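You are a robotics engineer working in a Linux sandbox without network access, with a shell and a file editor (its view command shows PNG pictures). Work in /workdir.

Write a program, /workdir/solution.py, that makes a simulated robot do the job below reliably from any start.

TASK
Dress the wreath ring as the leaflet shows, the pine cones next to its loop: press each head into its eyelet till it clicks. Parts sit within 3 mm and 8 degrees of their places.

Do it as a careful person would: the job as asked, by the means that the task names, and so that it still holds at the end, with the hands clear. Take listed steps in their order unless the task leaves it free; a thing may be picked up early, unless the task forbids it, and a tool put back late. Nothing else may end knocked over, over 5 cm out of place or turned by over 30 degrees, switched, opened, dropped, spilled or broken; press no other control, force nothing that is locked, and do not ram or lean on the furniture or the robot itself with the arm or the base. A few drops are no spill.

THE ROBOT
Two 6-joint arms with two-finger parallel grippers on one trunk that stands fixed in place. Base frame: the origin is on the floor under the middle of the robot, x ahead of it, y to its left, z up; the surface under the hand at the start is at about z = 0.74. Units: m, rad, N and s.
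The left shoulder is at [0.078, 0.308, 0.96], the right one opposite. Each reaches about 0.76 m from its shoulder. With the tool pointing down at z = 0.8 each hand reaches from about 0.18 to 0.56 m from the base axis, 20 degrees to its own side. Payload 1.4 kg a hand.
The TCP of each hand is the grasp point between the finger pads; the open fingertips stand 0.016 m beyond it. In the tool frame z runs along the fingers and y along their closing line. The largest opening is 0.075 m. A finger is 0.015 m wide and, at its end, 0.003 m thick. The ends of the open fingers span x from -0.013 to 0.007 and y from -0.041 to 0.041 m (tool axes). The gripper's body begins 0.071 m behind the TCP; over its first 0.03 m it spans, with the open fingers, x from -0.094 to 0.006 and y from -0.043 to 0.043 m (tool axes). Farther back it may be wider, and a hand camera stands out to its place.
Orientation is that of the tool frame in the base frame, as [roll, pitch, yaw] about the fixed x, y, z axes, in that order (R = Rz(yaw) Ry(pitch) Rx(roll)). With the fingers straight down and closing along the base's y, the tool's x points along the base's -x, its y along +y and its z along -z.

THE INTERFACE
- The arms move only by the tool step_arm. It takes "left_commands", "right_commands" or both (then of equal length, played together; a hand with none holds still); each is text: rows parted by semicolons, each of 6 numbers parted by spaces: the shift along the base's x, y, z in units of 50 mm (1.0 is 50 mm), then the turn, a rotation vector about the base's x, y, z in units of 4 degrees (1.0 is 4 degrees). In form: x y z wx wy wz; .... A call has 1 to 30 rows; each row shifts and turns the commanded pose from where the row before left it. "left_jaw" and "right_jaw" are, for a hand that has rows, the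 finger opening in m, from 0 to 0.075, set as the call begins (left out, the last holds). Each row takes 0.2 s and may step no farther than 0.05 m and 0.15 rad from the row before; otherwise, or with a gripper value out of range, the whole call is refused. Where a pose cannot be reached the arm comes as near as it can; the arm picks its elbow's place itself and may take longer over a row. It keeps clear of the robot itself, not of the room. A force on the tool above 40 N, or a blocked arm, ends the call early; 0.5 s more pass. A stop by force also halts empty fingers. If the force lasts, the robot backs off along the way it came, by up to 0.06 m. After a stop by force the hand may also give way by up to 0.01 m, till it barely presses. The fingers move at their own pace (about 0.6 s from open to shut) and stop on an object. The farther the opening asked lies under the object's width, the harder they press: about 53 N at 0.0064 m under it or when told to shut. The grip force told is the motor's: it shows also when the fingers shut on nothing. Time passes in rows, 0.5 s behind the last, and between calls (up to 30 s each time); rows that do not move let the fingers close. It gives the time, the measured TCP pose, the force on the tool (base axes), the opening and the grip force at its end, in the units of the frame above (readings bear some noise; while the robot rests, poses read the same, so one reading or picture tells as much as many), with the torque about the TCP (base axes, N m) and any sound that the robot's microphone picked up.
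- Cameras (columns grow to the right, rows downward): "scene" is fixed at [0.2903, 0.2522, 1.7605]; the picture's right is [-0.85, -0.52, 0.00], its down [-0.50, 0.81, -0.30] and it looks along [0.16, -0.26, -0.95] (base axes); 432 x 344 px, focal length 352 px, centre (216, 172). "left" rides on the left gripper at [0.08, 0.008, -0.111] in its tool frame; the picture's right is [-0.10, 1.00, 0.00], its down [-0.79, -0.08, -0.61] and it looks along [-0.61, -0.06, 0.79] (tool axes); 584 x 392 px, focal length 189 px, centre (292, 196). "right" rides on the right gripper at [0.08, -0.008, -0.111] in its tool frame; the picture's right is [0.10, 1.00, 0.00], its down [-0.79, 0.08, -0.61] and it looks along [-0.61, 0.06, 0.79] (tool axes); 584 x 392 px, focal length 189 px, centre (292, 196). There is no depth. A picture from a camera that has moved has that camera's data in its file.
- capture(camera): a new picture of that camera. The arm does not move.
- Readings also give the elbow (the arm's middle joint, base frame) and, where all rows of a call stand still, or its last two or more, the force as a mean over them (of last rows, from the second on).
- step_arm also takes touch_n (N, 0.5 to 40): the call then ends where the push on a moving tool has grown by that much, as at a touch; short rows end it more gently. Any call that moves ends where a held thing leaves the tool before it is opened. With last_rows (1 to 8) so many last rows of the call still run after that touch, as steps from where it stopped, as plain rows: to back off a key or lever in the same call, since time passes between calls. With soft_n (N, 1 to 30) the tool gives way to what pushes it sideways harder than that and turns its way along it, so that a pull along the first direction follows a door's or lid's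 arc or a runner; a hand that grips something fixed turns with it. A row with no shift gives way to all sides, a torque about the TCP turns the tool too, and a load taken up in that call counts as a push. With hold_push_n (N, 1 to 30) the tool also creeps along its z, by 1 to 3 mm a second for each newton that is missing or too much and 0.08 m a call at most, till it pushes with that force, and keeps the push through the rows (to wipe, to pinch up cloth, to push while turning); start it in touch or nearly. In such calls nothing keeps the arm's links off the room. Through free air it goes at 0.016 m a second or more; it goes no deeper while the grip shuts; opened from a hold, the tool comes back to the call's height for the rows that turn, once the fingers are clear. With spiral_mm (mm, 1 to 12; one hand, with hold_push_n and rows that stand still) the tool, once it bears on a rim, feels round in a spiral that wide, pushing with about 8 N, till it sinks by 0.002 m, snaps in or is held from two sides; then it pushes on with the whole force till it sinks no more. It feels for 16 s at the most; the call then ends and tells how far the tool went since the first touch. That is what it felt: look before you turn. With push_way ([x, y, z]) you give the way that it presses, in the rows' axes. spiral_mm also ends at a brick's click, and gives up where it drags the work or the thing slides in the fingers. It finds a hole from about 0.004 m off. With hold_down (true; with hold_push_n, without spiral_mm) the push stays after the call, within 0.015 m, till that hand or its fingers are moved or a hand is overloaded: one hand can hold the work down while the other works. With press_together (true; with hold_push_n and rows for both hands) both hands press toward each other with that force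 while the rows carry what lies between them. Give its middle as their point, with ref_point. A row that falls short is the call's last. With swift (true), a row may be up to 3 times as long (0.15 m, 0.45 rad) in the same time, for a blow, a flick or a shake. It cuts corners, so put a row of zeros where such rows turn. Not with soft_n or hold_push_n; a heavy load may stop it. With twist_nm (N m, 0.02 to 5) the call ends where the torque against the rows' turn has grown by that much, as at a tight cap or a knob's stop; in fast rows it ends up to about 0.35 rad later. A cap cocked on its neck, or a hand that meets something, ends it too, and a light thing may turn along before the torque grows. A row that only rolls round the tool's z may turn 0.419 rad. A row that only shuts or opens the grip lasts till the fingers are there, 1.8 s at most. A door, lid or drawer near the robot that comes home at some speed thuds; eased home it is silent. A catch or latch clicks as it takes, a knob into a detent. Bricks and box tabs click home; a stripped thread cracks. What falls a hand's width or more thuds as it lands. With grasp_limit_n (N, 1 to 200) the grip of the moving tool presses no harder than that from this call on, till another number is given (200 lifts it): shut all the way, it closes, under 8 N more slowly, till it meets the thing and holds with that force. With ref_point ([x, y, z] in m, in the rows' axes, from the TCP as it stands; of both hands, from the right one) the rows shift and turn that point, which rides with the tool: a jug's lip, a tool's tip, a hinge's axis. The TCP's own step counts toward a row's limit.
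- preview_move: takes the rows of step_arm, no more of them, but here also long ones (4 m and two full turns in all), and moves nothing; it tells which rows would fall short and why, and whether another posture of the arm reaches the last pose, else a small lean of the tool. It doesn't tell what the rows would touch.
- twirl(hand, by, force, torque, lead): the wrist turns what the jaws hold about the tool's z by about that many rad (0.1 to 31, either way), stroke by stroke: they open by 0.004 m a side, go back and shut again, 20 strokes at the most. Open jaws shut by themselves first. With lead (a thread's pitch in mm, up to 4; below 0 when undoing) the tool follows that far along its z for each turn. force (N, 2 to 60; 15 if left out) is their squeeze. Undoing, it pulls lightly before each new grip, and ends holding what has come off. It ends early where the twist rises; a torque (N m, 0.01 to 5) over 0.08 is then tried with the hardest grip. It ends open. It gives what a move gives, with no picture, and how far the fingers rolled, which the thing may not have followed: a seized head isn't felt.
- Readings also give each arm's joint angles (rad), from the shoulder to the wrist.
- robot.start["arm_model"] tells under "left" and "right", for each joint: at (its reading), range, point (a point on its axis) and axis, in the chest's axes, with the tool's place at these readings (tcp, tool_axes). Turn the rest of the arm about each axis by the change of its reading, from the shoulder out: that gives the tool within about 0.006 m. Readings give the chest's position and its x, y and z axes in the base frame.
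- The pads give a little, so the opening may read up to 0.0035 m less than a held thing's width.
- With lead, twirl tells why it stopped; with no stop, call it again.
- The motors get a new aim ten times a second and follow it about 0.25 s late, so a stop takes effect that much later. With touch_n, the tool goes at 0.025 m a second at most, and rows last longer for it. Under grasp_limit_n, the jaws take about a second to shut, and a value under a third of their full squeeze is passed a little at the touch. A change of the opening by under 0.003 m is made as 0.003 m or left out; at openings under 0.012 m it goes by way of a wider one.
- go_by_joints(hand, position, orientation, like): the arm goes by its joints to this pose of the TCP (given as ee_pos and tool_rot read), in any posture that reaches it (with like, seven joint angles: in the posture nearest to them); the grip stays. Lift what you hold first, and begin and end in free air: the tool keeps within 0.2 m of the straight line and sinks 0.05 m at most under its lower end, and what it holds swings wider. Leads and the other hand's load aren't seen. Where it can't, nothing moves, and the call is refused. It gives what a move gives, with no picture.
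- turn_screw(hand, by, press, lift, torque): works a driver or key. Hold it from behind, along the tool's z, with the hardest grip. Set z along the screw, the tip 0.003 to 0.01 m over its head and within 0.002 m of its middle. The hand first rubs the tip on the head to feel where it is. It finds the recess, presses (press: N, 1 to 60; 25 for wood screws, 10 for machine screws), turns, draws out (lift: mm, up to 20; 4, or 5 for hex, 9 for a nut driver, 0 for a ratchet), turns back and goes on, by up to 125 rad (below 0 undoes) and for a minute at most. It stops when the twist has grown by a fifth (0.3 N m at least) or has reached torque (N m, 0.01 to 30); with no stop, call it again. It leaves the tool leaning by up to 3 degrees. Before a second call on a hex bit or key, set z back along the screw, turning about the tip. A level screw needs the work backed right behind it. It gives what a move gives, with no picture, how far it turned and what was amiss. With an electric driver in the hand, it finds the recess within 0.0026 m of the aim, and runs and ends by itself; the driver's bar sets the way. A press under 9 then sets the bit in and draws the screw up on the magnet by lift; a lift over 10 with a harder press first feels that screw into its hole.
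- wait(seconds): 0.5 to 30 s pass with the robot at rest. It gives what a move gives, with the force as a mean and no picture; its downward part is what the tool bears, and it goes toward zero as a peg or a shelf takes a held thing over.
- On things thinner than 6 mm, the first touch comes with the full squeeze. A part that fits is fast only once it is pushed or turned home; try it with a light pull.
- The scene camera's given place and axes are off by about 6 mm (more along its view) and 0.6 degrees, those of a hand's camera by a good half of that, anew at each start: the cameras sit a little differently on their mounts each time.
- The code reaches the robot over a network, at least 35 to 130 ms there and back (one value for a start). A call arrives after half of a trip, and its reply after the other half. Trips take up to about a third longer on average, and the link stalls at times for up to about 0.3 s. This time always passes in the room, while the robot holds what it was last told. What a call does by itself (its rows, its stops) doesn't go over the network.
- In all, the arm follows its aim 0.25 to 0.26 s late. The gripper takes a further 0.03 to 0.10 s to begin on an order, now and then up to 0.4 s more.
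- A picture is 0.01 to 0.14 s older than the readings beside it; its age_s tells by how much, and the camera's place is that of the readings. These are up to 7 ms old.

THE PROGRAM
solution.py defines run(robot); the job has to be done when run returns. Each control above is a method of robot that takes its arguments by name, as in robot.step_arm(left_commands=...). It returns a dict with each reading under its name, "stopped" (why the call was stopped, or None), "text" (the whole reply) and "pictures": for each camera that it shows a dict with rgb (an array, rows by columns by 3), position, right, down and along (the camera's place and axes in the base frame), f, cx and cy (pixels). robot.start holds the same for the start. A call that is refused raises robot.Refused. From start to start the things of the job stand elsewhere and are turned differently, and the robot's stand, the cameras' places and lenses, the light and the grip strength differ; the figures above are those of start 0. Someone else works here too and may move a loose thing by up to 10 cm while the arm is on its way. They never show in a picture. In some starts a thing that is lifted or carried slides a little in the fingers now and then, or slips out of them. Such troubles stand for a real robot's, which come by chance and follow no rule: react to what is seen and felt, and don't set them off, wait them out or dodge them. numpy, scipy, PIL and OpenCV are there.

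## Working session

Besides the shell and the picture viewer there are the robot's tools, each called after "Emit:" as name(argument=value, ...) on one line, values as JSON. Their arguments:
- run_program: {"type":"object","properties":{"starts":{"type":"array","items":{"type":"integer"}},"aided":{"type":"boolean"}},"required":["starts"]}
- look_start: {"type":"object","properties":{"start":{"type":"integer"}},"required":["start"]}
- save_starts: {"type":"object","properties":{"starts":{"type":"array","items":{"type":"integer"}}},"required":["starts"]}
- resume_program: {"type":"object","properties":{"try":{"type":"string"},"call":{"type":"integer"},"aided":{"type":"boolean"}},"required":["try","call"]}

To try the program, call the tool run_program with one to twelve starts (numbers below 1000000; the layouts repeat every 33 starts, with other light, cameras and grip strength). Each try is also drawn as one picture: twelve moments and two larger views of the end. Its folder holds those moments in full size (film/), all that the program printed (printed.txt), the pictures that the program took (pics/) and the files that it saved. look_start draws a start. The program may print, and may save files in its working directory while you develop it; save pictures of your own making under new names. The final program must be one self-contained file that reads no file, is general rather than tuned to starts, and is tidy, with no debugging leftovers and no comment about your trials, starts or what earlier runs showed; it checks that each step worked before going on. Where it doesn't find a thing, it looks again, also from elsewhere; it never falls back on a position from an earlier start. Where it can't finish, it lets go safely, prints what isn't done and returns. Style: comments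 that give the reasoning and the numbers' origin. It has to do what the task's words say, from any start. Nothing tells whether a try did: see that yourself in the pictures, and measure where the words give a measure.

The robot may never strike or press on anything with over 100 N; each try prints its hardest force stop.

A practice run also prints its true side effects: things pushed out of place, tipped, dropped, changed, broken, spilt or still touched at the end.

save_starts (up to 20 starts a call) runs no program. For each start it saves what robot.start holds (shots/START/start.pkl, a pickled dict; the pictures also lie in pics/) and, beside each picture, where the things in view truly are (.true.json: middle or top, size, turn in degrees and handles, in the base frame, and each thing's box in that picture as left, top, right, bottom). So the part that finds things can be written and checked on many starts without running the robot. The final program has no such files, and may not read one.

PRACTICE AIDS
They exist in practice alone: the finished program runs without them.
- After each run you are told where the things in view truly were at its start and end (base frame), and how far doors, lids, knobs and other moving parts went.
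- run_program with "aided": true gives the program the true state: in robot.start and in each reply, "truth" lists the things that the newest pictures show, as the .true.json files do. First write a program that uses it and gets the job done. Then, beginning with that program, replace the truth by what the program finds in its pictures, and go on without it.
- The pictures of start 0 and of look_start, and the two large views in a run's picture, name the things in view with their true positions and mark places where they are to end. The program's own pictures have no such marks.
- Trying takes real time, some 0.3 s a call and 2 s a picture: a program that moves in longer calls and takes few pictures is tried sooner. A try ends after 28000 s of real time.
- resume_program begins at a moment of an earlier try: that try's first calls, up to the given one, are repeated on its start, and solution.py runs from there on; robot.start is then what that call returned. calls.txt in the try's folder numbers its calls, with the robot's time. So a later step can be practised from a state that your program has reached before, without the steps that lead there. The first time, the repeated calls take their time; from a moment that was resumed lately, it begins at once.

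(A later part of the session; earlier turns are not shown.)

```bash
cd /workdir; python3 -c "
import pickle,glob,numpy as np
np.set_printoptions(suppress=True,linewidth=170,precision=0)
log=pickle.load(open(sorted(glob.glob('runs/*_start2/log.pkl'))[-1],'rb'))
q0=log[2][1]
for i,l in enumerate(log):
    if l[0]=='ramp' and i%2: continue
    print(l[0],'%.0f'%((l[1]-q0)[1]*1e3),(l[1]-l[2])*1e3,(l[4]-l[3])*1e3,l[4][2],l[5],l[6])
print([l[7] for l in log if l[0]=='touch'][0][:300])
"
```

```text
 -673 [13.  6. 12. -6. -2.  9.] [3. 5. 5.] 0.9353 [0.1, 0.6, 0.3] 2.2
 0 [ 5.  9. -3.  6.  6.  3.] [2. 1. 4.] 0.8639 [-3.9, 2.3, 0.4] 4.4
gbj 0 [ 3.  8. -1.  7.  5.  1.] [ 2. -0.  4.] 0.8643 [0.3, 0.6, 0.5] 5.2
ramp 4 [ 3. 11. -4.  2.  8.  4.] [1. 0. 4.] 0.8631 [-1.5, 0.9, 0.4] 6.7
ramp 12 [  4.  15. -11.   9.   6.   6.] [1. 1. 5.] 0.8617 [-1.4, 0.5, 0.6] 8.3
ramp 20 [  3.  12. -10.  10.   5.   6.] [1. 1. 3.] 0.8583 [0.0, 0.5, -0.1] 9.9
ramp 28 [ 1.  8. -3.  0.  2.  3.] [0. 0. 3.] 0.8561 [-2.9, 1.6, -0.2] 11.5
ramp 36 [  2.  14. -12.  11.   6.   6.] [ 0. -0.  4.] 0.8547 [-1.7, 1.6, 1.1] 13.0
ramp 40 [-0.  6.  2. -2.  4.  5.] [ 1. -1.  3.] 0.8533 [-2.0, 1.6, 0.0] 14.6
ramp 32 [-3. -1.  8. -6. -1.  1.] [ 0. -1.  2.] 0.8535 [1.0, -0.7, 0.8] 16.3
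ramp 24 [-5. -8.  5. -2. -7. -7.] [-1. -1. -3.] 0.8513 [1.4, -0.8, -0.2] 17.8
ramp 16 [ -1. -17.   9.  -9.  -3.  -4.] [-1.  0. -6.] 0.8497 [0.6, -1.2, -0.1] 19.4
ramp 8 [ -4. -16.   4.  -6.  -9.  -7.] [-2.  0. -7.] 0.8511 [0.6, -1.0, -0.9] 21.1
ramp -0 [ -1. -13.  -1.   0.  -3.  -2.] [-1.  1. -7.] 0.8533 [3.2, -2.5, -0.9] 22.7
ramp -8 [ -2. -19.   5.  -7.  -6.  -6.] [-2.  1. -8.] 0.8541 [1.3, -1.1, -0.5] 24.2
ramp -16 [ -3. -21.   8.  -6.  -9.  -7.] [-1. -0. -8.] 0.8558 [1.1, -1.3, -0.9] 25.8
ramp -24 [ -2. -13.   2.   1.  -3.  -5.] [-1. -0. -6.] 0.8603 [4.0, -1.3, 0.1] 27.4
ramp -32 [ -4. -19.  11. -10.  -8.  -4.] [-1. -0. -7.] 0.8614 [2.5, -0.9, -0.3] 29.0
ramp -40 [ -5. -18.  14. -16.  -6.  -6.] [-2. -1. -6.] 0.8642 [2.4, -0.8, -0.7] 30.5
ramp -36 [ -2. -15.   9. -11.  -3.  -3.] [-1. -0. -5.] 0.8639 [0.7, -1.1, -0.5] 32.1
ramp -28 [-2. -5. -8. -1.  1.  2.] [-3.  1. -5.] 0.8617 [-1.1, 0.6, -0.3] 33.7
ramp -20 [  1.   2. -12.   6.   4.   3.] [-2.  1. -2.] 0.8627 [-0.7, 0.5, -0.7] 35.3
ramp -12 [  4.  11. -13.   8.  11.   4.] [-1.  1.  2.] 0.8648 [-0.7, 0.5, -0.5] 36.9
ramp -4 [ 2. 14. -8.  5.  6.  4.] [0. 0. 4.] 0.8654 [-0.6, 0.9, 0.4] 38.4
wait -0 [ 1. 11. -6. -0.  3.  5.] [-1.  1.  4.] 0.8635 [-1.0, 1.2, 0.3] 42.8
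big1 60 [ -2.  17. -19.  12.   3.   6.] [-2. -0.  3.] 0.8483 [-3.8, 2.1, 0.4] 43.6
big1 -60 [-5. -9. -9.  7. -8. -7.] [-2. -1. -7.] 0.8686 [3.2, -1.8, 0.3] 44.6
big3 60 [  4.  14. -17.  10.   6.   7.] [-0.  2.  2.] 0.847 [-4.2, 2.5, 0.9] 45.8
big3 -60 [ -5. -13.   6.  -6. -10.  -6.] [-1. -1. -5.] 0.8705 [0.1, -1.1, 0.5] 47.0
big8 60 [ 1.  9. -7.  8.  2.  2.] [ 1. -0.  3.] 0.8478 [-4.1, 2.0, 0.0] 49.2
big8 -60 [ -2. -19.  12. -13.  -2.  -4.] [-1. -0. -7.] 0.8684 [0.5, 0.0, -1.3] 51.4
 -0 [ 4. 12. -1.  6.  6.  7.] [3. 0. 6.] 0.8661 [-2.0, 1.5, 0.0] 52.1
 -342 [  0. -21.  12.   9.   4.   1.] [ 3. -3. -4.] 0.8562 [-0.1, 0.6, 0.6] 54.0
above -170 [-0. 14.  2. -7.  3. -0.] [ 1. -1.  5.] 0.785 [-0.3, -0.7, 1.8] 55.1
touch 5 [   1.  115.   18. -128.    3.   -1.] [ 2. -2. 39.] 0.759 [0.0, 0.2, 0.6] 58.0
zero 5 [   1.  115.   17. -126.    2.   -3.] [ 2. -1. 39.] 0.759 [0.5, -0.6, -0.1] 58.8
up -57 [  -1.   99.   14. -127.    2.   -2.] [-4.  2. 33.] 0.773 [0.0, 0.7, -1.5] 59.9
up -116 [  -0.   86.   29. -129.    2.   -2.] [-3.  2. 32.] 0.7919 [-0.1, -0.4, -1.2] 60.9
up -342 [   5.   38.   84. -137.    3.    2.] [-1.  2. 31.] 0.8914 [0.3, -0.4, -1.3] 62.2
time: 58.0
left_ee_pos: [0.3618, 0.0985, 0.759]
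left_tool_rot: [-3.138, 0.305, 2.644]
left_wrist_force: [0.0, 0.2, 0.6]
left_wrist_torque: [0.06, -0.01, 0.0]
left_width: 0.0
left_finger_force: 45.3
left_joint angles: [0.588, 0.553, 0.0, 2.068, 0.215, 1.595, 0.087]
left_elbow: [0.1921, 0.2122, 1.1849
```

```bash
cd /workdir; cat > dev7.py <<'E'
from dev3 import *
out=pickle.load(open('m2.pkl','rb'))
for s in [0,2,13]:
  for h in ['left','right']:
    X=[];Y=[]
    for o in out:
        if o['s']!=s or o['r']['hand']!=h or abs(o['qe']).max()>0.03: continue
        r=o['r'];p=np.array(r[h+'_ee_pos']);F=np.array(r[h+'_wrist_force']);T=np.array(r[h+'_wrist_torque'])
        Y.append([a@(np.cross(p-P,F)+T) for a,P in zip(o['A'],o['P'])]);X.append(o['qe'])
    X=np.array(X);Y=np.array(Y)
    f=np.array([np.polyfit(X[:,j],Y[:,j],1) for j in range(6)])
    print(s,h,'K',f[:,0].round(1),'c',f[:,1].round(2),'res',(Y-X*f[:,0]-f[:,1]).std(0).round(2),'qe',(X.mean(0)*1e3).round(0),(np.percentile(abs(X),90,axis=0)*1e3).round(0))
E
python3 dev7.py
```

```text
0 left K [-16.    2.  -34.3  27.    4.3  -4.7] c [-0.04  0.06  0.19  0.09  0.01 -0.01] res [0.3  0.4  0.64 0.56 0.1  0.05] qe [-1. -1.  2. -0. -1. -1.] [ 5. 21. 19. 14.  8.  8.]
0 right K [  3.1  10.4 -53.7  64.2  -4.6  -0.3] c [-0.04  0.18  0.31  0.1   0.02 -0.  ] res [0.26 0.31 0.4  0.45 0.09 0.06] qe [ 3. -4.  3.  1.  2.  2.] [ 7. 21. 15.  9. 10.  9.]
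2 left K [-10.5  -9.9   8.9 -35.9  -1.6  -3.9] c [ 0.04  0.2   0.39  0.43 -0.02 -0.01] res [0.28 0.47 0.8  0.52 0.09 0.06] qe [ -2.   5. -12.   6.  -1.  -4.] [ 5. 20. 26. 16. 10. 11.]
2 right K [-24.9  -0.7 -40.4  36.8  -3.3  -3. ] c [-0.09  0.21 -0.06  0.09  0.06 -0.02] res [0.27 0.44 0.62 0.47 0.1  0.05] qe [  1.   5. -11.   6.   5.   0.] [ 6. 20. 25. 17. 11.  9.]
13 left K [-13.2  14.4 -50.   -0.7  -0.7  -4.3] c [-0.13 -0.11 -0.72  0.08  0.05 -0.04] res [0.24 0.32 0.66 0.58 0.08 0.05] qe [ -1.   8. -16.   8.   1.  -3.] [ 6. 21. 26. 18.  7. 10.]
13 right K [-14.3   9.8 -34.6  27.5  -2.1  -3.3] c [ 0.    0.15  0.13  0.23  0.01 -0.02] res [0.26 0.4  0.58 0.46 0.09 0.05] qe [ 0.  5. -7.  2.  4. -1.] [ 6. 22. 17. 15. 10.  9.]
```

```bash
cd /workdir; cat > lib.py <<'E'
import numpy as np, cv2, pickle
from scipy import ndimage as ndi
from scipy.spatial.transform import Rotation as Ro
np.set_printoptions(suppress=True,linewidth=170,precision=4)
TABLE=0.74; ZR=0.758; RR=0.102
ANG=np.radians((np.arange(11)+0.5)*360/11)
UP=np.array([0,0,1.])
def rot(v): return cv2.Rodrigues(np.asarray(v,float))[0]
def rotvec(R): return Ro.from_matrix(R).as_rotvec()
def toolR(head,tilt): return rot([0,0,head])@rot([0,-tilt,0])@np.diag([-1,1,-1.])
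class Cam:
    def __init__(s,pic,p=None,R=None):
        s.rgb=pic['rgb']; s.f=pic['f']; s.c=np.array([pic['cx'],pic['cy']])-0.5; s.pic=pic
        s.p=np.array(pic['position']) if p is None else p
        if R is None:
            u,_,vt=np.linalg.svd(np.array([pic['right'],pic['down'],pic['along']]).T); R=u@vt
        s.R=R
    def proj(s,P):
        q=(np.asarray(P)-s.p)@s.R
        return q[...,:2]/np.maximum(q[...,2:],1e-3)*s.f+s.c
    def ray(s,u):
        u=np.asarray(u,float); return np.concatenate([(u-s.c)/s.f,np.ones(u.shape[:-1]+(1,))],-1)@s.R.T
    def onplane(s,u,z):
        d=s.ray(u); return s.p+d*((z-s.p[2])/d[...,2:])
    def rect(s,img,c,half,res,z):
        a=np.arange(-round(half/res),round(half/res)+1)*res
        X,Y=np.meshgrid(c[0]+a,c[1]+a,indexing='ij')
        u=s.proj(np.stack([X,Y,np.full_like(X,z)],-1)).astype(np.float32)
        ok=(u[...,0]>0)&(u[...,0]<img.shape[1]-1)&(u[...,1]>0)&(u[...,1]<img.shape[0]-1)
        return cv2.remap(img,u[...,0],u[...,1],cv2.INTER_CUBIC,borderMode=cv2.BORDER_REPLICATE),ok,a
def disc(r0,r1,res):
    n=int(r1/res)+1; a=np.arange(-n,n+1)*res; r=np.hypot(*np.meshgrid(a,a))
    k=np.clip((r1-r)/res+0.5,0,1)*np.clip((r-r0)/res+0.5,0,1) if r0>0 else np.clip((r1-r)/res+0.5,0,1)
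    return (k/k.sum()).astype(np.float32)
def cands(cam,c,half=0.2,res=0.001):
    top,ok,a=cam.rect(cam.rgb.astype(np.float32),c,half,res,ZR); top=np.maximum(top,0)
    F=lambda x,k:cv2.filter2D(x,-1,k)
    k=disc(0.009,0.013,res)
    d=F(top,disc(0,0.007,res))+4; o=F(top,k)+4
    red=lambda x:np.log(x[...,0]/x[...,1])
    rg=cv2.GaussianBlur(red(top+6),(0,0),1)
    sc=red(d)-red(o)-0.7*np.sqrt(np.maximum(F(rg*rg,k)-F(rg,k)**2,0))
    sc[(red(o)>0.06)|~ok|(np.log(o[...,1]/o[...,2])<0.08)]=0
    I,J=np.nonzero((sc==ndi.maximum_filter(sc,15))&(sc>0.03)); o_=np.argsort(-sc[I,J])[:20]; I,J=I[o_],J[o_]
    return np.c_[c[0]+a[I],c[1]+a[J],np.full(len(I),ZR)],sc[I,J]
def refine(cam,p):
    res=0.0004
    top,ok,a=cam.rect(np.sqrt(cam.rgb.astype(np.float32)),p,0.014,res,ZR)
    if not ok[5:-5,5:-5].all(): return None
    ch=np.stack([(top[...,0]-top[...,1])*4,(top[...,1]-top[...,2])*1.5,top.mean(2)*0.7],-1)
    d=cv2.filter2D(ch,-1,disc(0.005,0.007,res))-cv2.filter2D(ch,-1,disc(0.0072,0.0095,res))
    sc=np.maximum(d[...,0],0)**2+d[...,1]**2+d[...,2]**2
    n=len(a)//2; m=7; s=sc[n-m:n+m+1,n-m:n+m+1]; i,j=np.unravel_index(s.argmax(),s.shape)
    if min(i,j)==0 or max(i,j)==2*m: return None
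    pk=lambda l,c,r:0.5*(l-r)/(l-2*c+r)
    return p+res*np.array([i-m+pk(*s[i-1:i+2,j]),j-m+pk(*s[i,j-1:j+2]),0])
def ringpts(c): return np.c_[c[0]+RR*np.cos(ANG+c[2]),c[1]+RR*np.sin(ANG+c[2]),np.full(11,ZR)]

J6=[0,1,3,4,5,6]
BAND=np.array([3.5,14,9,7,6,5.5])*1e-3
OFF,MNT,LOC,RING=slice(0,6),slice(6,12),slice(12,18),slice(18,21)
SLOC=np.array([1.5,1,1.5,2,2.5,2.5])*1e-3
class Arm:
    def __init__(s,robot,hand):
        s.robot=robot; s.hand=hand; r=robot.start; s.side=1 if hand=='left' else -1
        m=r['arm_model'][hand]; ch=np.array(r['chest position'])
        s.at=np.array(m['at'])[J6]; s.rng=np.array(m['range'])[J6]; s.pt=(np.array(m['point'])+ch)[J6]
        s.ax=np.array(m['axis'])[J6]; s.ax/=np.linalg.norm(s.ax,axis=1,keepdims=True)
        s.tcp0=np.array(m['tcp'])+ch; u,_,vt=np.linalg.svd(np.array(m['tool_axes']).T); s.R0=u@vt
        s.x=np.zeros(21); s.P=np.diag(np.r_[0.008,0.012,0.015,0.03,0.03,0.05,[0.004]*3,[0.003]*3,SLOC,0.05,0.05,0.3]**2)
        s.q=np.array(r[hand+'_joint angles'])[J6]; s.play=np.zeros(6); s.cmd=None; s.read(r); s.qlook=s.q
        c=Cam(r['pictures'][hand]); sg=s.side
        s.camp=np.array([0.0804,0.008*sg,-0.111]); 
        s.log=[]
    def chain(s,q):
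        R=np.eye(3);t=np.zeros(3);A=[];P=[]
        for a,p,d in zip(s.ax,s.pt,q-s.at):
            Ri=rot(a*d); A.append(R@a);P.append(R@p+t); t=R@(p-Ri@p)+t; R=R@Ri
        return R@s.tcp0+t,R@s.R0,np.array(A),np.array(P)
    def jac(s,q):
        p,R,A,P=s.chain(q); return np.vstack([np.cross(A,p-P).T,A.T])
    def ik(s,p,R,q=None):
        q=(s.q if q is None else q).copy(); W=np.array([1,1,1,.2,.2,.2])
        for _ in range(40):
            pp,RR_,A,P=s.chain(q); e=np.r_[p-pp,rotvec(R@RR_.T)]*W
            if np.linalg.norm(e)<1e-6: break
            J=np.vstack([np.cross(A,pp-P).T,A.T])*W[:,None]
            d=np.linalg.solve(J.T@J+1e-5*np.eye(6),J.T@e); d*=min(1,0.4/max(abs(d).max(),1e-9))
            q=np.clip(q+d,s.rng[:,0]+[0,0,0.15,0,0,0],s.rng[:,1])
        return q,np.linalg.norm(e)
    def read(s,r):
        s.r=r; h=s.hand
        s.rp=np.array(r[h+'_ee_pos']); s.rR=Ro.from_euler('xyz',r[h+'_tool_rot']).as_matrix()
        qj=np.array(r[h+'_joint angles'])[J6]; q=s.ik(s.rp,s.rR,qj)[0]
        if abs(q-qj).max()>0.01: q=qj
        d=q-s.q; s.q=q
        s.play[0]=np.clip(s.play[0]-d[0]*(abs(d[0])>0.0006),-0.0025,0.0025)
        s.width=r[h+'_width']; s.force=np.array(r[h+'_wrist_force'])
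        if s.cmd is None: s.cmd=(s.rp,s.rR)
    def err(s,x=None):
        x=s.x if x is None else x
        return x[OFF]+x[LOC]+s.play
    def bend(s,p,R,dq,AP=None):
        A,P=AP or s.chain(s.q)[2:]
        for j in range(5,-1,-1):
            Rj=rot(A[j]*dq[j]); p=P[j]+Rj@(p-P[j]); R=Rj@R
        return p,R
    def pose(s): return s.chain(s.q+s.err())[:2]
    def view(s,x=None):
        x=s.x if x is None else x; c=s.raw; m=x[MNT]
        return Cam(c.pic,*s.bend(c.p+c.R@m[3:],c.R@rot(m[:3]),x[OFF]+x[LOC]+s.rawplay,s.rawAP))
    def look(s,tag=''):
        pic=s.robot.capture(camera=s.hand); s.truth=pic.get('truth')
        s.raw=Cam(pic['pictures'][s.hand]); s.rawAP=s.chain(s.q)[2:]; s.rawplay=s.play.copy()
        k=0.9*np.exp(-np.linalg.norm(s.q-s.qlook)/0.5); s.qlook=s.q
        s.x[LOC]*=k; s.P[LOC]*=k; s.P[:,LOC]*=k; s.P[LOC,LOC]+=np.diag((1-k*k)*SLOC**2)
        s.log.append(dict(tag=tag,r=s.r,pic=s.raw.pic,truth=s.truth,x=s.x.copy(),P=s.P.copy(),q=s.q,play=s.play.copy(),hand=s.hand))
        return s.view()
    def solve(s,f,x=None,n=4):
        x=(s.x if x is None else x).copy(); Pi=np.linalg.inv(s.P)
        for _ in range(n):
            e=f(x); J=np.array([(f(x+d)-e)/1e-6 for d in np.eye(len(x))*1e-6]).T
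            w=1/np.sqrt(1+(e/2)**2) if _ else np.ones(len(e))
            H=Pi+J.T@(J*w[:,None]); x=x-np.linalg.solve(H,Pi@(x-s.x)+J.T@(w*e))
        e=f(x)
        return x,np.linalg.inv(H),e,(x-s.x)@Pi@(x-s.x)
    def see_ring(s,wide):
        cam=s.view(); P,sc=cands(cam,s.x[RING]); U=cam.proj(P); best=(0,)
        M=ringpts(s.x[RING])
        for i in range(min(5,len(P))):
            k=np.argmin(np.linalg.norm(M-P[i],axis=1))
            if np.linalg.norm(M[k]-P[i])>wide: continue
            K=np.array([k]);I=np.array([i]);x=s.x
            for tol in [0.012,0.010,0.008,0.005,0.004]:
                x,_,e,c=s.solve(lambda x:(s.view(x).proj(ringpts(x[RING])[K])-U[I]).ravel()/0.5,x,2)
                D=np.linalg.norm(s.view(x).onplane(U,ZR)[:,None]-ringpts(x[RING])[None],axis=2); K=np.nonzero(D.min(0)<tol)[0]; I=D.argmin(0)[K]
                if not len(K): break
            else:
                v=np.minimum(sc[I],0.1).sum()-0.003*c
                if v>best[0]: best=(v,x,K)
                if len(K)>=7: break
        if best[0]<=0: return []
        cam=s.view(best[1]); M=ringpts(best[1][RING]); R=[(k,refine(cam,M[k])) for k in best[2]]
        K=[k for k,p in R if p is not None]
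        if not K: return []
        U=cam.proj([p for k,p in R if p is not None])
        s.x,s.P,e,c=s.solve(lambda x:(s.view(x).proj(ringpts(x[RING])[K])-U).ravel()/0.25,best[1])
        print('  ring',s.hand,len(K),'rms %.2f chi %.1f'%(e.std()*0.25,c),s.x[RING])
        s.log[-1].update(x=s.x.copy(),P=s.P.copy())
        return K
    def send(s,poses,**k):
        rows=[];p0,R0=s.cmd
        for p,R in poses:
            rows.append(' '.join('%.5f'%v for v in np.r_[(p-p0)/0.05,rotvec(R@R0.T)/np.radians(4)])); p0,R0=p,R
        k={(s.hand+'_jaw' if a=='jaw' else a):b for a,b in k.items()}
        r=s.robot.step_arm(**{s.hand+'_commands':';'.join(rows)},**k); s.cmd=(p0,R0); s.read(r)
        if r['stopped'] or 'hold_push_n' in k: s.cmd=(s.rp,s.rR)
        extra=[l for l in r['text'].split('\n') if not l.startswith(('time','left','right','chest'))]
        if extra or r['stopped']: print('   !',r['stopped'],extra)
        return r
    def line(s,p,R,step=0.03,n=1):
        p0,R0=s.cmd; d=p-p0; w=rotvec(R@R0.T)
        n=int(max(n,np.ceil(np.linalg.norm(d)/step),np.ceil(np.linalg.norm(w)/0.12)))
        return [(p0+d*t,rot(w*t)@R0) for t in np.arange(1,n+1)/n]
    def go(s,p,R,step=0.03,n=1,**k):
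        qt,e=s.ik(np.asarray(p,float),R,s.q+s.err())
        if e>0.001: print('   unreachable',p,e)
        qt=qt-s.err(); d=qt-s.q
        qc=qt+BAND*np.sign(d)*(abs(d)>0.3*BAND)
        return s.send(s.line(*s.chain(qc)[:2],step,n),**k)
    def settle(s,p,R,tol=0.001,tries=5):
        for i in range(tries):
            if np.linalg.norm(s.pose()[0]-p)<tol: break
            s.go(p,R)
            print('    settle',(s.pose()[0]-p)*1e3)
    def jaw(s,w,n=4,**k): return s.send([s.cmd]*n,jaw=w,**k)
    def sync(s):
        r=s.robot.go_by_joints(hand=s.hand,position=list(s.rp),orientation=list(Ro.from_matrix(s.rR).as_euler('xyz')),like=s.r[s.hand+'_joint angles'])
        s.cmd=(s.rp,s.rR); s.read(r)
def hv(a): return np.array([np.cos(a),np.sin(a),0])
def calibrate(a,C):
    a.x[RING]=C; sg=a.side
    for head,tilt,z,back in[(0.5,0.4,0.92,0.07),(1.1,0.5,0.87,0.05),(0.1,0.6,0.85,0.08),(0.6,0.2,0.86,0.12),(0.55,0.62,0.82,0.06)]:
        a.go(np.r_[a.x[18:20],z]-back*hv(-sg*head),toolR(-sg*head,tilt)); a.look('cal'); a.see_ring(0.05)
    print(a.hand,'calib',a.x[:12]*1e3,np.sqrt(np.diag(a.P))[:12]*1e3)
def park(a): a.go([0.36,0.30*a.side,0.95],toolR(0,0.5))
E
cat > solution.py <<'E'
import sys; sys.path.insert(0,'/workdir')
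from lib import *
def run(robot):
    L,R=Arm(robot,'left'),Arm(robot,'right')
    T=robot.start['truth']; t=[t for t in T if t['name']=='wreath ring'][0]
    C=np.r_[np.array(t['centre'][:2])-[0.02,0],np.radians(t['yaw']+90)]
    park(L);park(R)
    calibrate(R,C); R.go([0.45,-0.1,0.93],toolR(0.5,0.5)); park(R); calibrate(L,C)
    L.go([0.45,0.1,0.9],toolR(-0.5,0.6))
    for name in ['pine cone','teal succulent','cream rose','red berry cluster']:
        t=min([t for t in T if t['name']==name and t['centre'][1]>0],key=lambda t:t['centre'][0])
        p=np.r_[t['centre'][:2],0.781]; Rt=toolR(np.arctan2(p[1]-0.3,p[0]-0.06),0.61)
        L.go(p+0.08*UP,Rt,jaw=0.068); L.go(p+0.03*UP,Rt);L.look('over')
        L.go(p,Rt,n=3); print(name,(L.pose()[0]-p)*1e3); L.settle(p,Rt,0.0015); L.look('open')
        L.jaw(0.0); print('width',L.width,L.r['left_finger_force']); L.look('shut'); pg=L.pose()[0]
        L.go(pg+0.04*UP,Rt,n=4); L.look('lifted'); print('width',L.width,[ (u['centre'],u['tilt']) for u in L.truth if u['name']==name and u['centre'][2]>0.775],L.pose()[0])
        L.go(pg+0.09*UP,Rt); L.go([0.45,0.1,0.88],toolR(-0.2,0.61));L.look('show')
        R.go([0.47,-0.01,0.86],toolR(1.35,0.9)); R.look('side'); park(R)
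        L.go(pg+0.09*UP,Rt);L.go(pg+0.02*UP,Rt); L.settle(pg+0.02*UP,Rt); L.go(pg,Rt,n=4); print('back',(L.pose()[0]-pg)*1e3); L.jaw(0.068); L.go(pg+0.08*UP,Rt,n=3); L.look('after')
    pickle.dump((L.log,R.log),open('log.pkl','wb'))
E
```

```text
(no output)
```

Emit:
run_program(starts=[1], aided=true)

```text
start 1: the program ran to its end; ended at 153 s after 141 calls; force stops 0; side effects: none; picture: runs/007_start1/film.png
truly, at the start (base frame, m): wreath ring middle [0.537, -0.007, 0.753], turned -92.0 degrees; cream rose middle [0.545, 0.262, 0.766], turned 21.0 degrees; teal succulent middle [0.467, 0.337, 0.765], turned -90.0 degrees; red berry cluster middle [0.38, -0.281, 0.766], turned 147.0 degrees; cream rose middle [0.409, -0.211, 0.766], turned 110.0 degrees; teal succulent middle [0.453, -0.311, 0.765], turned -139.0 degrees; pine cone middle [0.467, 0.261, 0.77], turned -53.0 degrees; pine cone middle [0.554, -0.27, 0.77], turned -102.0 degrees; teal succulent middle [0.623, 0.262, 0.765], turned 95.0 degrees; cream rose middle [0.481, -0.241, 0.766], turned -176.0 degrees; red berry cluster middle [0.623, 0.338, 0.766], turned 58.0 degrees; teal succulent middle [0.545, 0.338, 0.765], turned -16.0 degrees; drilled board middle [0.467, -0.276, 0.749], turned -112.0 degrees; small leaf ring middle [0.488, 0.487, 0.751], turned -44.0 degrees; medium petal ring middle [0.49, 0.624, 0.754], turned 25.0 degrees; square post middle [0.514, -0.482, 0.751], turned -90.0 degrees
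truly, at the end (base frame, m): wreath ring middle [0.537, -0.007, 0.753], turned -92.0 degrees; cream rose middle [0.541, 0.258, 0.766], turned 24.0 degrees; red berry cluster middle [0.38, -0.281, 0.766], turned 147.0 degrees; cream rose middle [0.409, -0.211, 0.766], turned 110.0 degrees; teal succulent middle [0.453, -0.311, 0.765], turned -139.0 degrees; pine cone middle [0.462, 0.257, 0.77], turned -50.0 degrees; pine cone middle [0.554, -0.27, 0.77], turned -102.0 degrees; teal succulent middle [0.62, 0.258, 0.765], turned 96.0 degrees; cream rose middle [0.481, -0.241, 0.766], turned -176.0 degrees; red berry cluster middle [0.618, 0.333, 0.766], turned 68.0 degrees; teal succulent middle [0.541, 0.333, 0.765], turned -16.0 degrees; drilled board middle [0.541, 0.295, 0.749], turned -90.0 degrees; drilled board middle [0.467, -0.276, 0.749], turned -112.0 degrees; large petal ring middle [0.642, 0.53, 0.753], turned 2.0 degrees; small leaf ring middle [0.488, 0.487, 0.751], turned -44.0 degrees; square post middle [0.514, -0.482, 0.751], turned -90.0 degrees
 6.5 [ 0.511  -0.0023 -0.0419]
  ring right 8 rms 0.12 chi 1.9 [ 0.5109 -0.0024 -0.043 ]
  ring right 10 rms 0.14 chi 2.3 [ 0.5105 -0.0025 -0.0399]
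right calib [ -0.1006  -0.4381   7.1418  42.4831 -19.3141 -46.9312   3.1018  -0.6171  -1.1369   1.144   -0.1876  -5.1942] [7.9545 6.8179 9.1168 4.1186 3.1601 7.028  2.4884 3.4278 3.6715 0.9392 0.91   0.9132]
  ring left 11 rms 0.10 chi 5.7 [ 0.5118  0.0001 -0.0664]
  ring left 10 rms 0.07 chi 2.3 [ 0.5127  0.0035 -0.0279]
  ring left 11 rms 0.09 chi 5.7 [ 0.51    0.003  -0.0334]
  ring left 7 rms 0.06 chi 3.2 [ 0.5099  0.0028 -0.0314]
  ring left 9 rms 0.10 chi 2.5 [ 0.5092  0.0028 -0.0336]
left calib [  0.4007  -0.4627  10.2982  58.5172  47.4906 -15.7907   1.9944  -0.055    0.5386  -1.7844  -0.8372  -0.7317] [7.9605 6.9591 9.1913 4.1595 3.3518 7.1334 2.6165 3.4966 3.7119 0.9463 0.9176 0.9929]
pine cone [-2.3613  0.1138 -3.0359]
    settle [-1.2543  0.4283 -1.4547]
    settle [-1.2918  0.373  -1.1591]
    settle [-1.2941  0.4685 -1.1596]
    settle [-1.2941  0.4685 -1.1596]
    settle [-1.2941  0.4685 -1.1596]
width 0.0 41.8
width 0.0 [] [0.4749 0.261  0.8263]
    settle [-3.2636  1.2146 -2.7517]
    settle [-1.0451  0.0938 -1.3445]
    settle [-0.9553  0.4854 -1.4295]
    settle [-0.857  -0.0858 -1.5531]
    settle [-0.9744  0.4192 -1.5327]
back [-0.3641  0.8288  0.2488]
teal succulent [-3.4689 -0.7626 -2.4384]
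    settle [-3.4048 -0.361  -1.8687]
    settle [0.8693 0.1836 1.0023]
width 0.0 37.7
width 0.0 [] [0.4704 0.3385 0.8242]
    settle [-2.3299  0.2467 -0.7428]
    settle [0.3491 0.5478 0.8255]
    settle [0.4445 0.4516 1.0316]
    settle [0.6163 0.1973 0.9948]
    settle [-0.8466  0.394   0.3105]
back [-1.2468  0.6774 -0.9281]
cream rose [-3.0742  0.3949 -2.6492]
    settle [-3.5775  0.6732 -1.442 ]
    settle [ 1.3783 -0.3294  1.8832]
    settle [-0.349  -0.3308  1.1825]
width 0.0 37.5
width 0.0 [] [0.5507 0.2632 0.8247]
    settle [-1.1712 -0.2999  0.4993]
    settle [ 0.617  -0.1945  0.8001]
    settle [-2.199   0.1685  0.0732]
    settle [1.6991 0.4408 0.9617]
    settle [0.0817 0.5969 0.7368]
back [1.2657 0.1146 1.8626]
red berry cluster [-2.471  -0.2945 -0.877 ]
    settle [-2.4543  0.0719  0.103 ]
    settle [-0.2679 -0.4292  0.9632]
width 0.0 42.3
width 0.0 [] [0.626  0.3385 0.8246]
    settle [-1.8592 -0.7793 -0.1032]
    settle [-2.2187 -0.2625 -0.3381]
    settle [-2.1102 -0.4631 -0.3475]
    settle [-2.1154 -0.4558 -0.2377]
    settle [-2.1056 -0.455  -0.2654]
back [-0.4483 -0.4524  1.843 ]
```

```bash
cd /workdir; cat > sheet.py <<'E'
import sys,pickle,numpy as np,cv2,glob
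def sheet(items,out='v/a.png',crop=(170,110,414,290),sc=2,cols=4):
    ims=[]
    for im,tag in items:
        im=im[::-1,::-1]
        if crop: im=im[crop[1]:crop[3],crop[0]:crop[2]]
        im=cv2.resize(im,None,fx=sc,fy=sc,interpolation=cv2.INTER_CUBIC); cv2.putText(im,tag,(3,14),0,0.5,(255,255,0),1); ims.append(im)
    while len(ims)%cols: ims.append(ims[0]*0)
    cv2.imwrite(out,np.vstack([np.hstack(ims[i:i+cols]) for i in range(0,len(ims),cols)])[...,::-1])
E
python3 -c "
from sheet import *
L,R=pickle.load(open('runs/007_start1/log.pkl','rb'))
sheet([(l['pic']['rgb'],l['tag']) for l in L if l['tag'] in('over','open','shut','lifted')][:8],sc=1.6,crop=(170,130,414,330))
"
```

```text
(no output)
```

View /workdir/v/a.png

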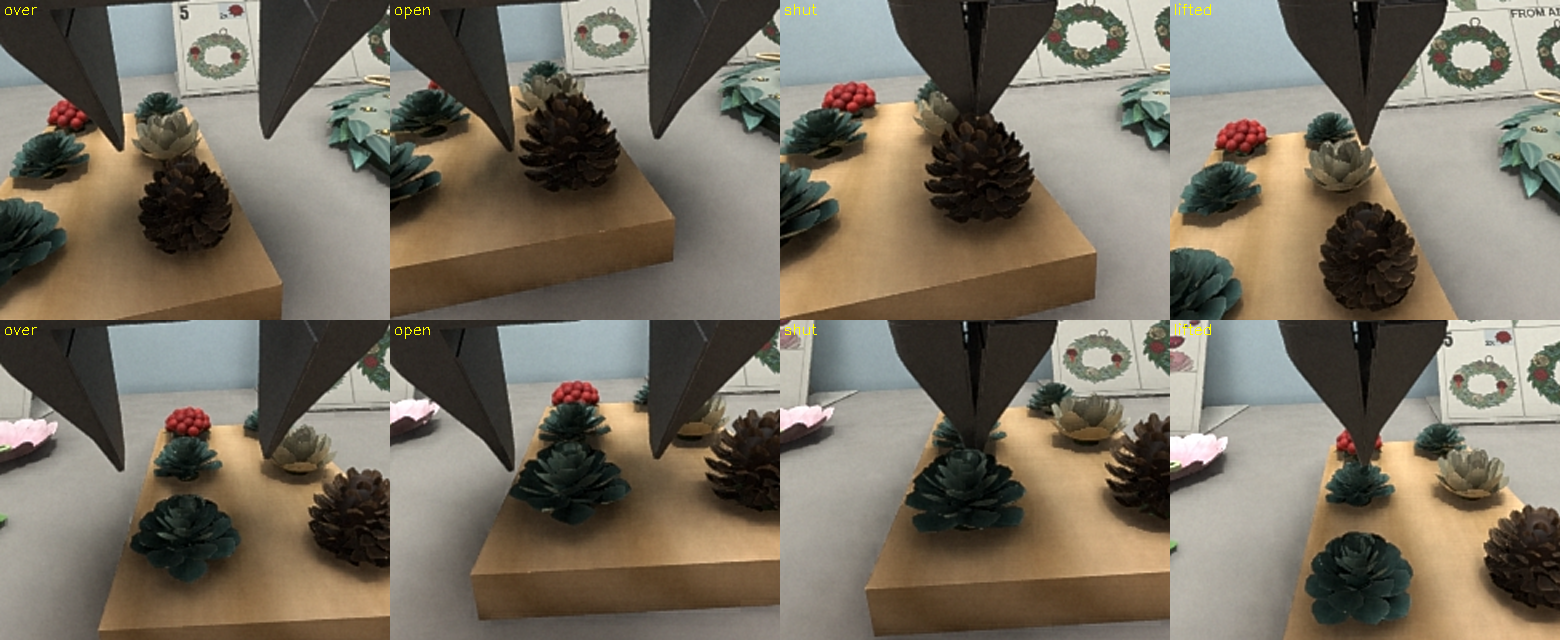

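```bash
cd /workdir; cat > lay2.py <<'E'
import json,pickle,numpy as np
H=('pine cone','cream rose','teal succulent','red berry cluster')
from collections import defaultdict
D=defaultdict(list);far=[]
for i in range(33):
    T={}
    for c in ['scene','left','right']:
        for t in json.load(open(f'shots/{i}/pics/000_{c}.true.json'))['things']: T[(t['name'],tuple(t['centre']))]=t
    hs=[t for t in T.values() if t['name'] in H]
    far.append([max((np.hypot(t['centre'][0]-0.06,t['centre'][1]-0.3*s),t['name'][:4]) for t in hs if t['centre'][1]*s>0) for s in(1,-1)]+[min(t['centre'][0] for t in hs)])
    for b in T.values():
        if b['name']=='drilled board':
            a=np.radians(b['yaw']+90);R=np.array([[np.cos(a),np.sin(a)],[-np.sin(a),np.cos(a)]])
            for t in hs:
                d=R@(np.array(t['centre'][:2])-b['centre'][:2])
                if np.linalg.norm(d)<0.12: D[(b['centre'][1]>0,round(d[0]/0.078),int(np.sign(d[1])),t['name'])].append(d)
for k in sorted(D): print(k,len(D[k]),(np.mean(D[k],0)*1e3).round(1),(np.std(D[k],0)*1e3).round(1))
print(sorted([(round(float(f[0][0]),3),f[0][1]) for f in far])[-8:]);print(sorted([(round(float(f[1][0]),3),f[1][1]) for f in far])[-8:],min(f[2] for f in far))
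E
python3 lay2.py
python3 -c "
import pickle
log=pickle.load(open('runs/005_start0/log.pkl','rb'))
for i,r in enumerate(log[1:-1]):
    c=[t['centre'] for t in r['truth'] if t['name']=='wreath ring'][0]
    if c[0]>0.55: print(i,r['time'],r['hand'],log[i]['right_ee_pos'],r['right_ee_pos']);break
"
cat > dev8.py <<'E'
from lib import *
items=[]
for s in [0,2,13]:
    log=pickle.load(open(f'runs/005_start{s}/log.pkl','rb'))
    for i in [25,55]:
        r=log[i];im=r['pictures'][r['hand']]['rgb'][::-1,::-1][140:]
        f=cv2.GaussianBlur(im.astype(np.float32),(0,0),0.7)+4
        w=np.log(f[...,0]/f[...,2]); 
        items.append(np.hstack([im[:,100:500],cv2.applyColorMap(np.clip(w*200,0,255).astype(np.uint8),cv2.COLORMAP_TURBO)[:,100:500,::-1]]))
cv2.imwrite('v/a.png',np.vstack([np.hstack(items[i:i+2]) for i in(0,2,4)])[...,::-1])
E
python3 dev8.py
```

```text
(False, -1, -1, 'red berry cluster') 15 [-78.1 -38.3] [0.5 0.6]
(False, -1, 1, 'cream rose') 15 [-78.2  37.7] [0.5 0.6]
(False, 0, -1, 'teal succulent') 15 [ -0.1 -38.1] [0.5 0.3]
(False, 0, 1, 'cream rose') 15 [-0.2 37.9] [0.4 0.4]
(False, 1, 1, 'pine cone') 15 [77.9 38. ] [0.4 0.4]
(True, -1, -1, 'pine cone') 20 [-78.2 -37.9] [0.5 0.5]
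(True, -1, 1, 'teal succulent') 20 [-78.   38.3] [0.5 0.5]
(True, 0, -1, 'cream rose') 20 [ -0.1 -37.9] [0.4 0.4]
(True, 0, 1, 'teal succulent') 20 [-0.  38.1] [0.4 0.3]
(True, 1, -1, 'teal succulent') 20 [ 77.8 -38. ] [0.5 0.5]
(True, 1, 1, 'red berry cluster') 20 [78.  37.9] [0.4 0.5]
[(0.588, 'teal'), (0.592, 'red '), (0.592, 'teal'), (0.597, 'red '), (0.6, 'teal'), (0.603, 'red '), (0.606, 'teal'), (0.614, 'teal')]
[(0.576, 'pine'), (0.579, 'pine'), (0.587, 'pine'), (0.587, 'pine'), (0.594, 'pine'), (0.601, 'pine'), (0.62, 'pine'), (0.624, 'pine')] 0.362
39 90.3 right [0.4971, -0.0479, 0.8247] [0.469, -0.1303, 0.8161]
```

View /workdir/v/a.png

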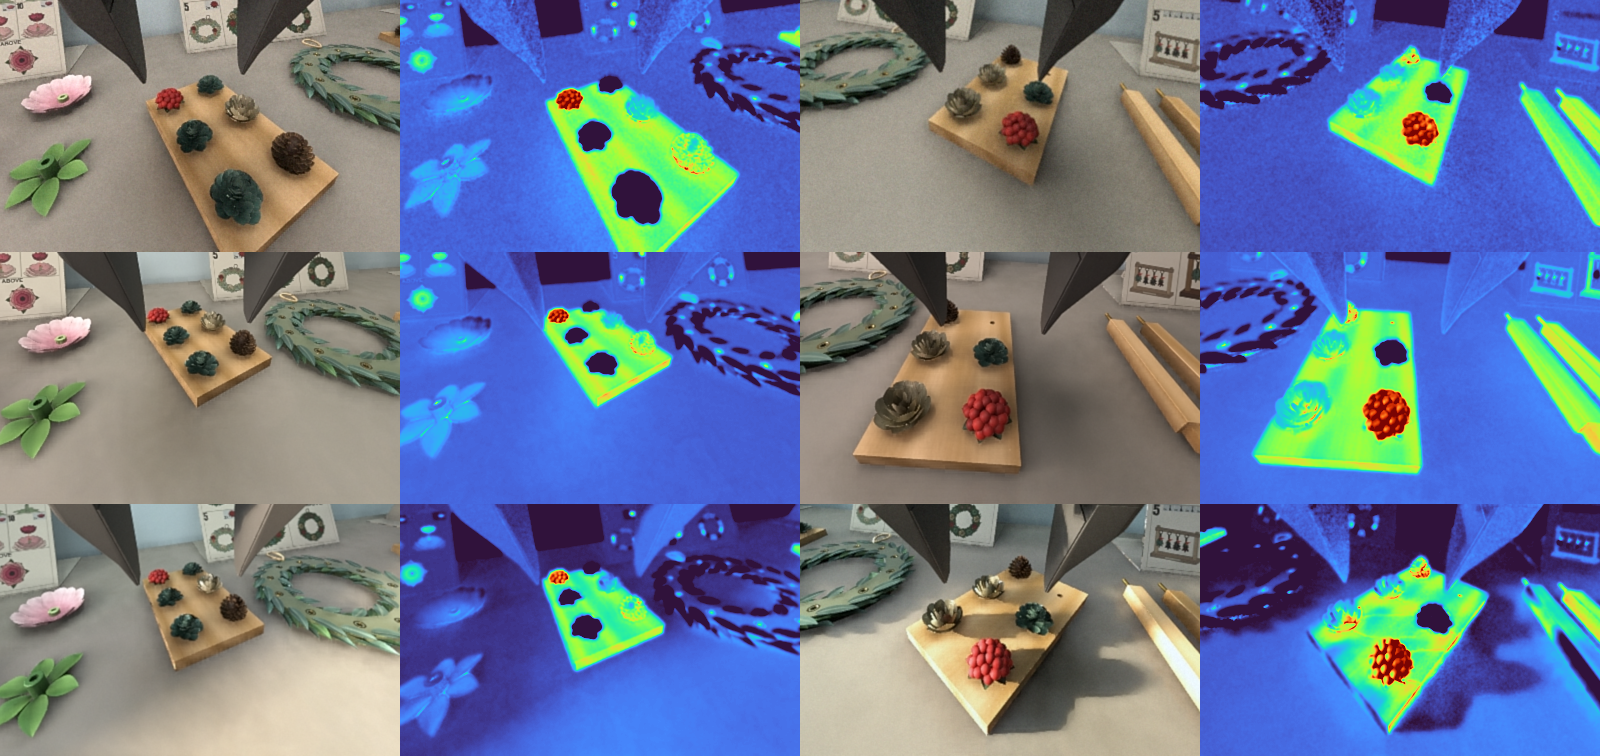

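```bash
cd /workdir; python3 - <<'E'
s=open('lib.py').read()
s=s.replace("s.x=np.zeros(21)","s.x=np.zeros(27)").replace("SLOC,0.05,0.05,0.3]**2","SLOC,[0.05,0.05,0.3]*3]**2")
s=s.replace("J6=[0,1,3,4,5,6]",'''BL,BW,BZ=0.112,0.068,0.758
SLOTS=np.array([[x,y] for x in(-0.078,0,0.078) for y in(-0.038,0.038)])
BOARD={1:slice(21,24),-1:slice(24,27)}
def place(c,P):
    P=np.array(P,float); co,si=np.cos(c[2]),np.sin(c[2]); Q=P.copy()
    Q[...,0]=c[0]+co*P[...,0]-si*P[...,1]; Q[...,1]=c[1]+si*P[...,0]+co*P[...,1]; return Q
def wood(im):
    im=np.maximum(im,0)+4; return np.log(im[...,0]/im[...,2])
def find_board(cam,c,half,yaws=np.radians(np.arange(-90,90,5))):
    res=0.004
    top,ok,a=cam.rect(cv2.GaussianBlur(cam.rgb.astype(np.float32),(0,0),1),c,half+0.14,res,0.752)
    w=wood(top); m=np.clip((w-np.median(w[ok])-0.12)/0.2,0,1)*(top[...,0]>top[...,1]); m=((m-0.4)*ok).astype(np.float32)
    g=np.arange(-38,39)*res; X,Y=np.meshgrid(g,g,indexing='ij'); best=(-1,)
    near=(abs(a)[:,None]<=half)&(abs(a)[None]<=half)
    for t in yaws:
        d=np.maximum(abs(X*np.cos(t)+Y*np.sin(t))-BL,abs(Y*np.cos(t)-X*np.sin(t))-BW)
        k=(d<0)/np.sum(d<0)+1.0*((d<0)&(d>-0.012))/np.sum((d<0)&(d>-0.012))-1.5*((d>0.004)&(d<0.02))/np.sum((d>0.004)&(d<0.02))
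        sc=np.where(near,cv2.filter2D(m,-1,k.astype(np.float32),borderType=cv2.BORDER_CONSTANT),-1); i,j=np.unravel_index(sc.argmax(),sc.shape)
        if sc[i,j]>best[0]: best=(sc[i,j]/1.8,np.array([c[0]+a[i],c[1]+a[j],t])) if False else (sc[i,j],np.array([c[0]+a[i],c[1]+a[j],t]))
    return best
def board_edges(cam,c,reach,free):
    """outline points (board frame), image normals and where the edge is seen"""
    out=[]; cl=place([0,0,-c[2]],cam.p-[c[0],c[1],0])
    L=np.log(cam.rgb.astype(np.float32)+6); t=np.arange(-reach-4,reach+4.1,0.5)
    for n,h,l,cnt in[((1,0),BL,BW,12),((-1,0),BL,BW,12),((0,1),BW,BL,18),((0,-1),BW,BL,18)]:
        n=np.array(n+(0,),float); e=np.cross(UP,n)
        z=TABLE if cl@n>h else BZ
        P=n*h+np.linspace(-0.93,0.93,cnt)[:,None]*l*e+UP*z
        u=cam.proj(place(c,P)); d=cam.proj(place(c,P+0.001*e))-u; d/=np.linalg.norm(d,axis=1,keepdims=True)+1e-9
        N=d[:,::-1]*[1,-1]; N*=np.sign(((cam.proj(place(c,P+0.001*n))-u)*N).sum(1))[:,None]
        G=(u[:,None,None]+t[None,:,None,None]*N[:,None,None]+np.arange(-2,3)[None,None,:,None]*d[:,None,None]).astype(np.float32).reshape(cnt,-1,2)
        pr=cv2.remap(L,G[...,0],G[...,1],cv2.INTER_LINEAR).reshape(cnt,len(t),5,3).mean(2)
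        fr=cv2.remap(free,G[...,0],G[...,1],cv2.INTER_NEAREST).reshape(cnt,len(t),5).min(2)
        w=pr[...,0]-pr[...,2]
        gw=-ndi.gaussian_filter1d(w,2,axis=1,order=1); gl=abs(ndi.gaussian_filter1d(pr.mean(2),1.6,axis=1,order=1))
        step=np.roll(w,6,1)-np.roll(w,-6,1)
        sc=(np.maximum(gw,0)+0.4*gl)*(step>0.12)*(np.roll(w,6,1)>0.25)
        for i in range(cnt):
            j=8+np.argmax(sc[i,8:-8])
            if sc[i,j]>0.015 and 8<j<len(t)-9 and fr[i,j-6:j+7].all() and fr[i,len(t)//2]:
                l_,c_,r_=sc[i,j-1:j+2]; out.append((P[i],N[i],N[i]@u[i]+t[j]+0.25*(l_-r_)/(l_-2*c_+r_-1e-9)))
    return [np.array(v) for v in zip(*out)]
def hull(mask,cam,P,val=0,grow=0):
    if (((P-cam.p)@cam.R)[:,2]<0.01).any(): return
    h=cv2.convexHull(np.clip(np.round(cam.proj(P)),-3000,3000).astype(np.int32))
    cv2.fillConvexPoly(mask,h,val)
    if grow: cv2.polylines(mask,[h],True,val,2*grow)
CIRC=np.c_[np.cos(np.arange(16)*np.pi/8),np.sin(np.arange(16)*np.pi/8),np.zeros(16)]
HEAD=np.vstack([CIRC*r+UP*z for r,z in[(0.02,0.002),(0.026,0.01),(0.026,0.026),(0.012,0.039)]])
J6=[0,1,3,4,5,6]''')
s=s.replace("    def send(s,poses",'''    def free(s,cam):
        m=np.ones(cam.rgb.shape[:2],np.uint8); m[:3]=m[-3:]=0; m[:,:3]=m[:,-3:]=0
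        p,R=s.pose(); w=s.width/2
        for g in(1,-1):
            hull(m,cam,p+np.array([[0.004,g*w,0.016],[-0.006,g*w,0.017],[0.004,g*(w+0.004),0.016],[0.007,g*w,-0.07],[0.007,g*(w+0.036),-0.045],[0.007,g*(w+0.036),-0.07],[-0.06,g*w,-0.07]])@R.T,grow=3)
        m[262:,120:460]=0
        return m
    def see_board(s,side,wide=0):
        B=BOARD[side]; x=s.x.copy()
        if wide:
            sc,c=find_board(s.view(),x[B],wide); print('  board coarse',sc,c)
            s.x[B]=c; s.P[B]=0; s.P[:,B]=0; s.P[B,B]=np.diag([0.02,0.02,0.15])**2; x=s.x.copy()
        for reach in(14,7,3):
            cam=s.view(x); free=s.free(cam)
            for q in SLOTS: hull(free,cam,place(x[B],np.r_[q,BZ]+HEAD),grow=1)
            E=board_edges(cam,x[B],reach,free)
            if not E or len(E[0])<10: print('  few edges'); return False
            P,N,D=E
            x,Pn,e,c=s.solve(lambda x:((s.view(x).proj(place(x[B],P))*N).sum(1)-D)/(0.5 if reach==3 else reach/7),x)
        print('  board',len(P),'med %.2f chi %.1f'%(np.median(abs(e))*0.5,c),x[B])
        s.x,s.P=x,Pn; s.log[-1].update(x=s.x.copy(),P=s.P.copy(),edges=E,free=free,cam=(s.view().p,s.view().R))
        return True
    def send(s,poses''')
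open('lib.py','w').write(s)
E
cat > solution.py <<'E'
import sys; sys.path.insert(0,'/workdir')
from lib import *
def run(robot):
    L,R=Arm(robot,'left'),Arm(robot,'right')
    T=robot.start['truth']; t=[t for t in T if t['name']=='wreath ring'][0]
    C=np.r_[np.array(t['centre'][:2])-[0.02,0],np.radians(t['yaw']+90)]
    park(L);park(R)
    calibrate(R,C); R.go([0.45,-0.1,0.93],toolR(0.5,0.5)); park(R); calibrate(L,C)
    L.go([0.45,0.1,0.9],toolR(-0.5,0.6))
    L.go([0.46,0.28,0.93],toolR(0,0.5)); L.look('board'); L.x[21:24]=[0.52,0.28,0]; L.see_board(1,0.15)
    for name,slot in [('pine cone',0),('teal succulent',1),('cream rose',2),('red berry cluster',5)]:
        def aim():
            p=place(L.x[21:24],np.r_[SLOTS[slot],0.781]); hd=np.arctan2(p[1]-0.3,p[0]-0.06)
            return p-0.008*hv(hd),toolR(hd,0.61)
        p,Rt=aim()
        L.go(p+0.08*UP,Rt,jaw=0.068);L.look('high');L.see_board(1); p,Rt=aim(); L.go(p+0.03*UP,Rt);L.look('over');L.see_board(1); p,Rt=aim()
        L.go(p,Rt,n=3); print(name,(L.pose()[0]-p)*1e3); L.settle(p,Rt,0.002,2); L.look('open');L.see_board(1)
        L.jaw(0.0); print('width',L.width,L.r['left_finger_force']); L.look('shut');L.see_board(1); pg=L.pose()[0]
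        L.go(pg+0.04*UP,Rt,n=4); L.look('lifted'); print('width',L.width,[ (u['centre'],u['tilt']) for u in L.truth if u['name']==name and u['centre'][2]>0.775],L.pose()[0])
        L.go(pg+0.09*UP,Rt); L.go([0.45,0.1,0.88],toolR(-0.2,0.61));L.look('show')
        R.go([0.47,-0.01,0.86],toolR(1.35,0.9)); R.look('side'); park(R)
        L.go(pg+0.09*UP,Rt);L.go(pg+0.02*UP,Rt); L.settle(pg+0.02*UP,Rt,0.0015,2); L.go(pg,Rt,n=4); print('back',(L.pose()[0]-pg)*1e3); L.jaw(0.068); L.go(pg+0.08*UP,Rt,n=3); L.look('after')
    pickle.dump((L.log,R.log),open('log.pkl','wb'))
E
sed -i "s/            print('    settle'.*//" lib.py
```

```text
(no output)
```

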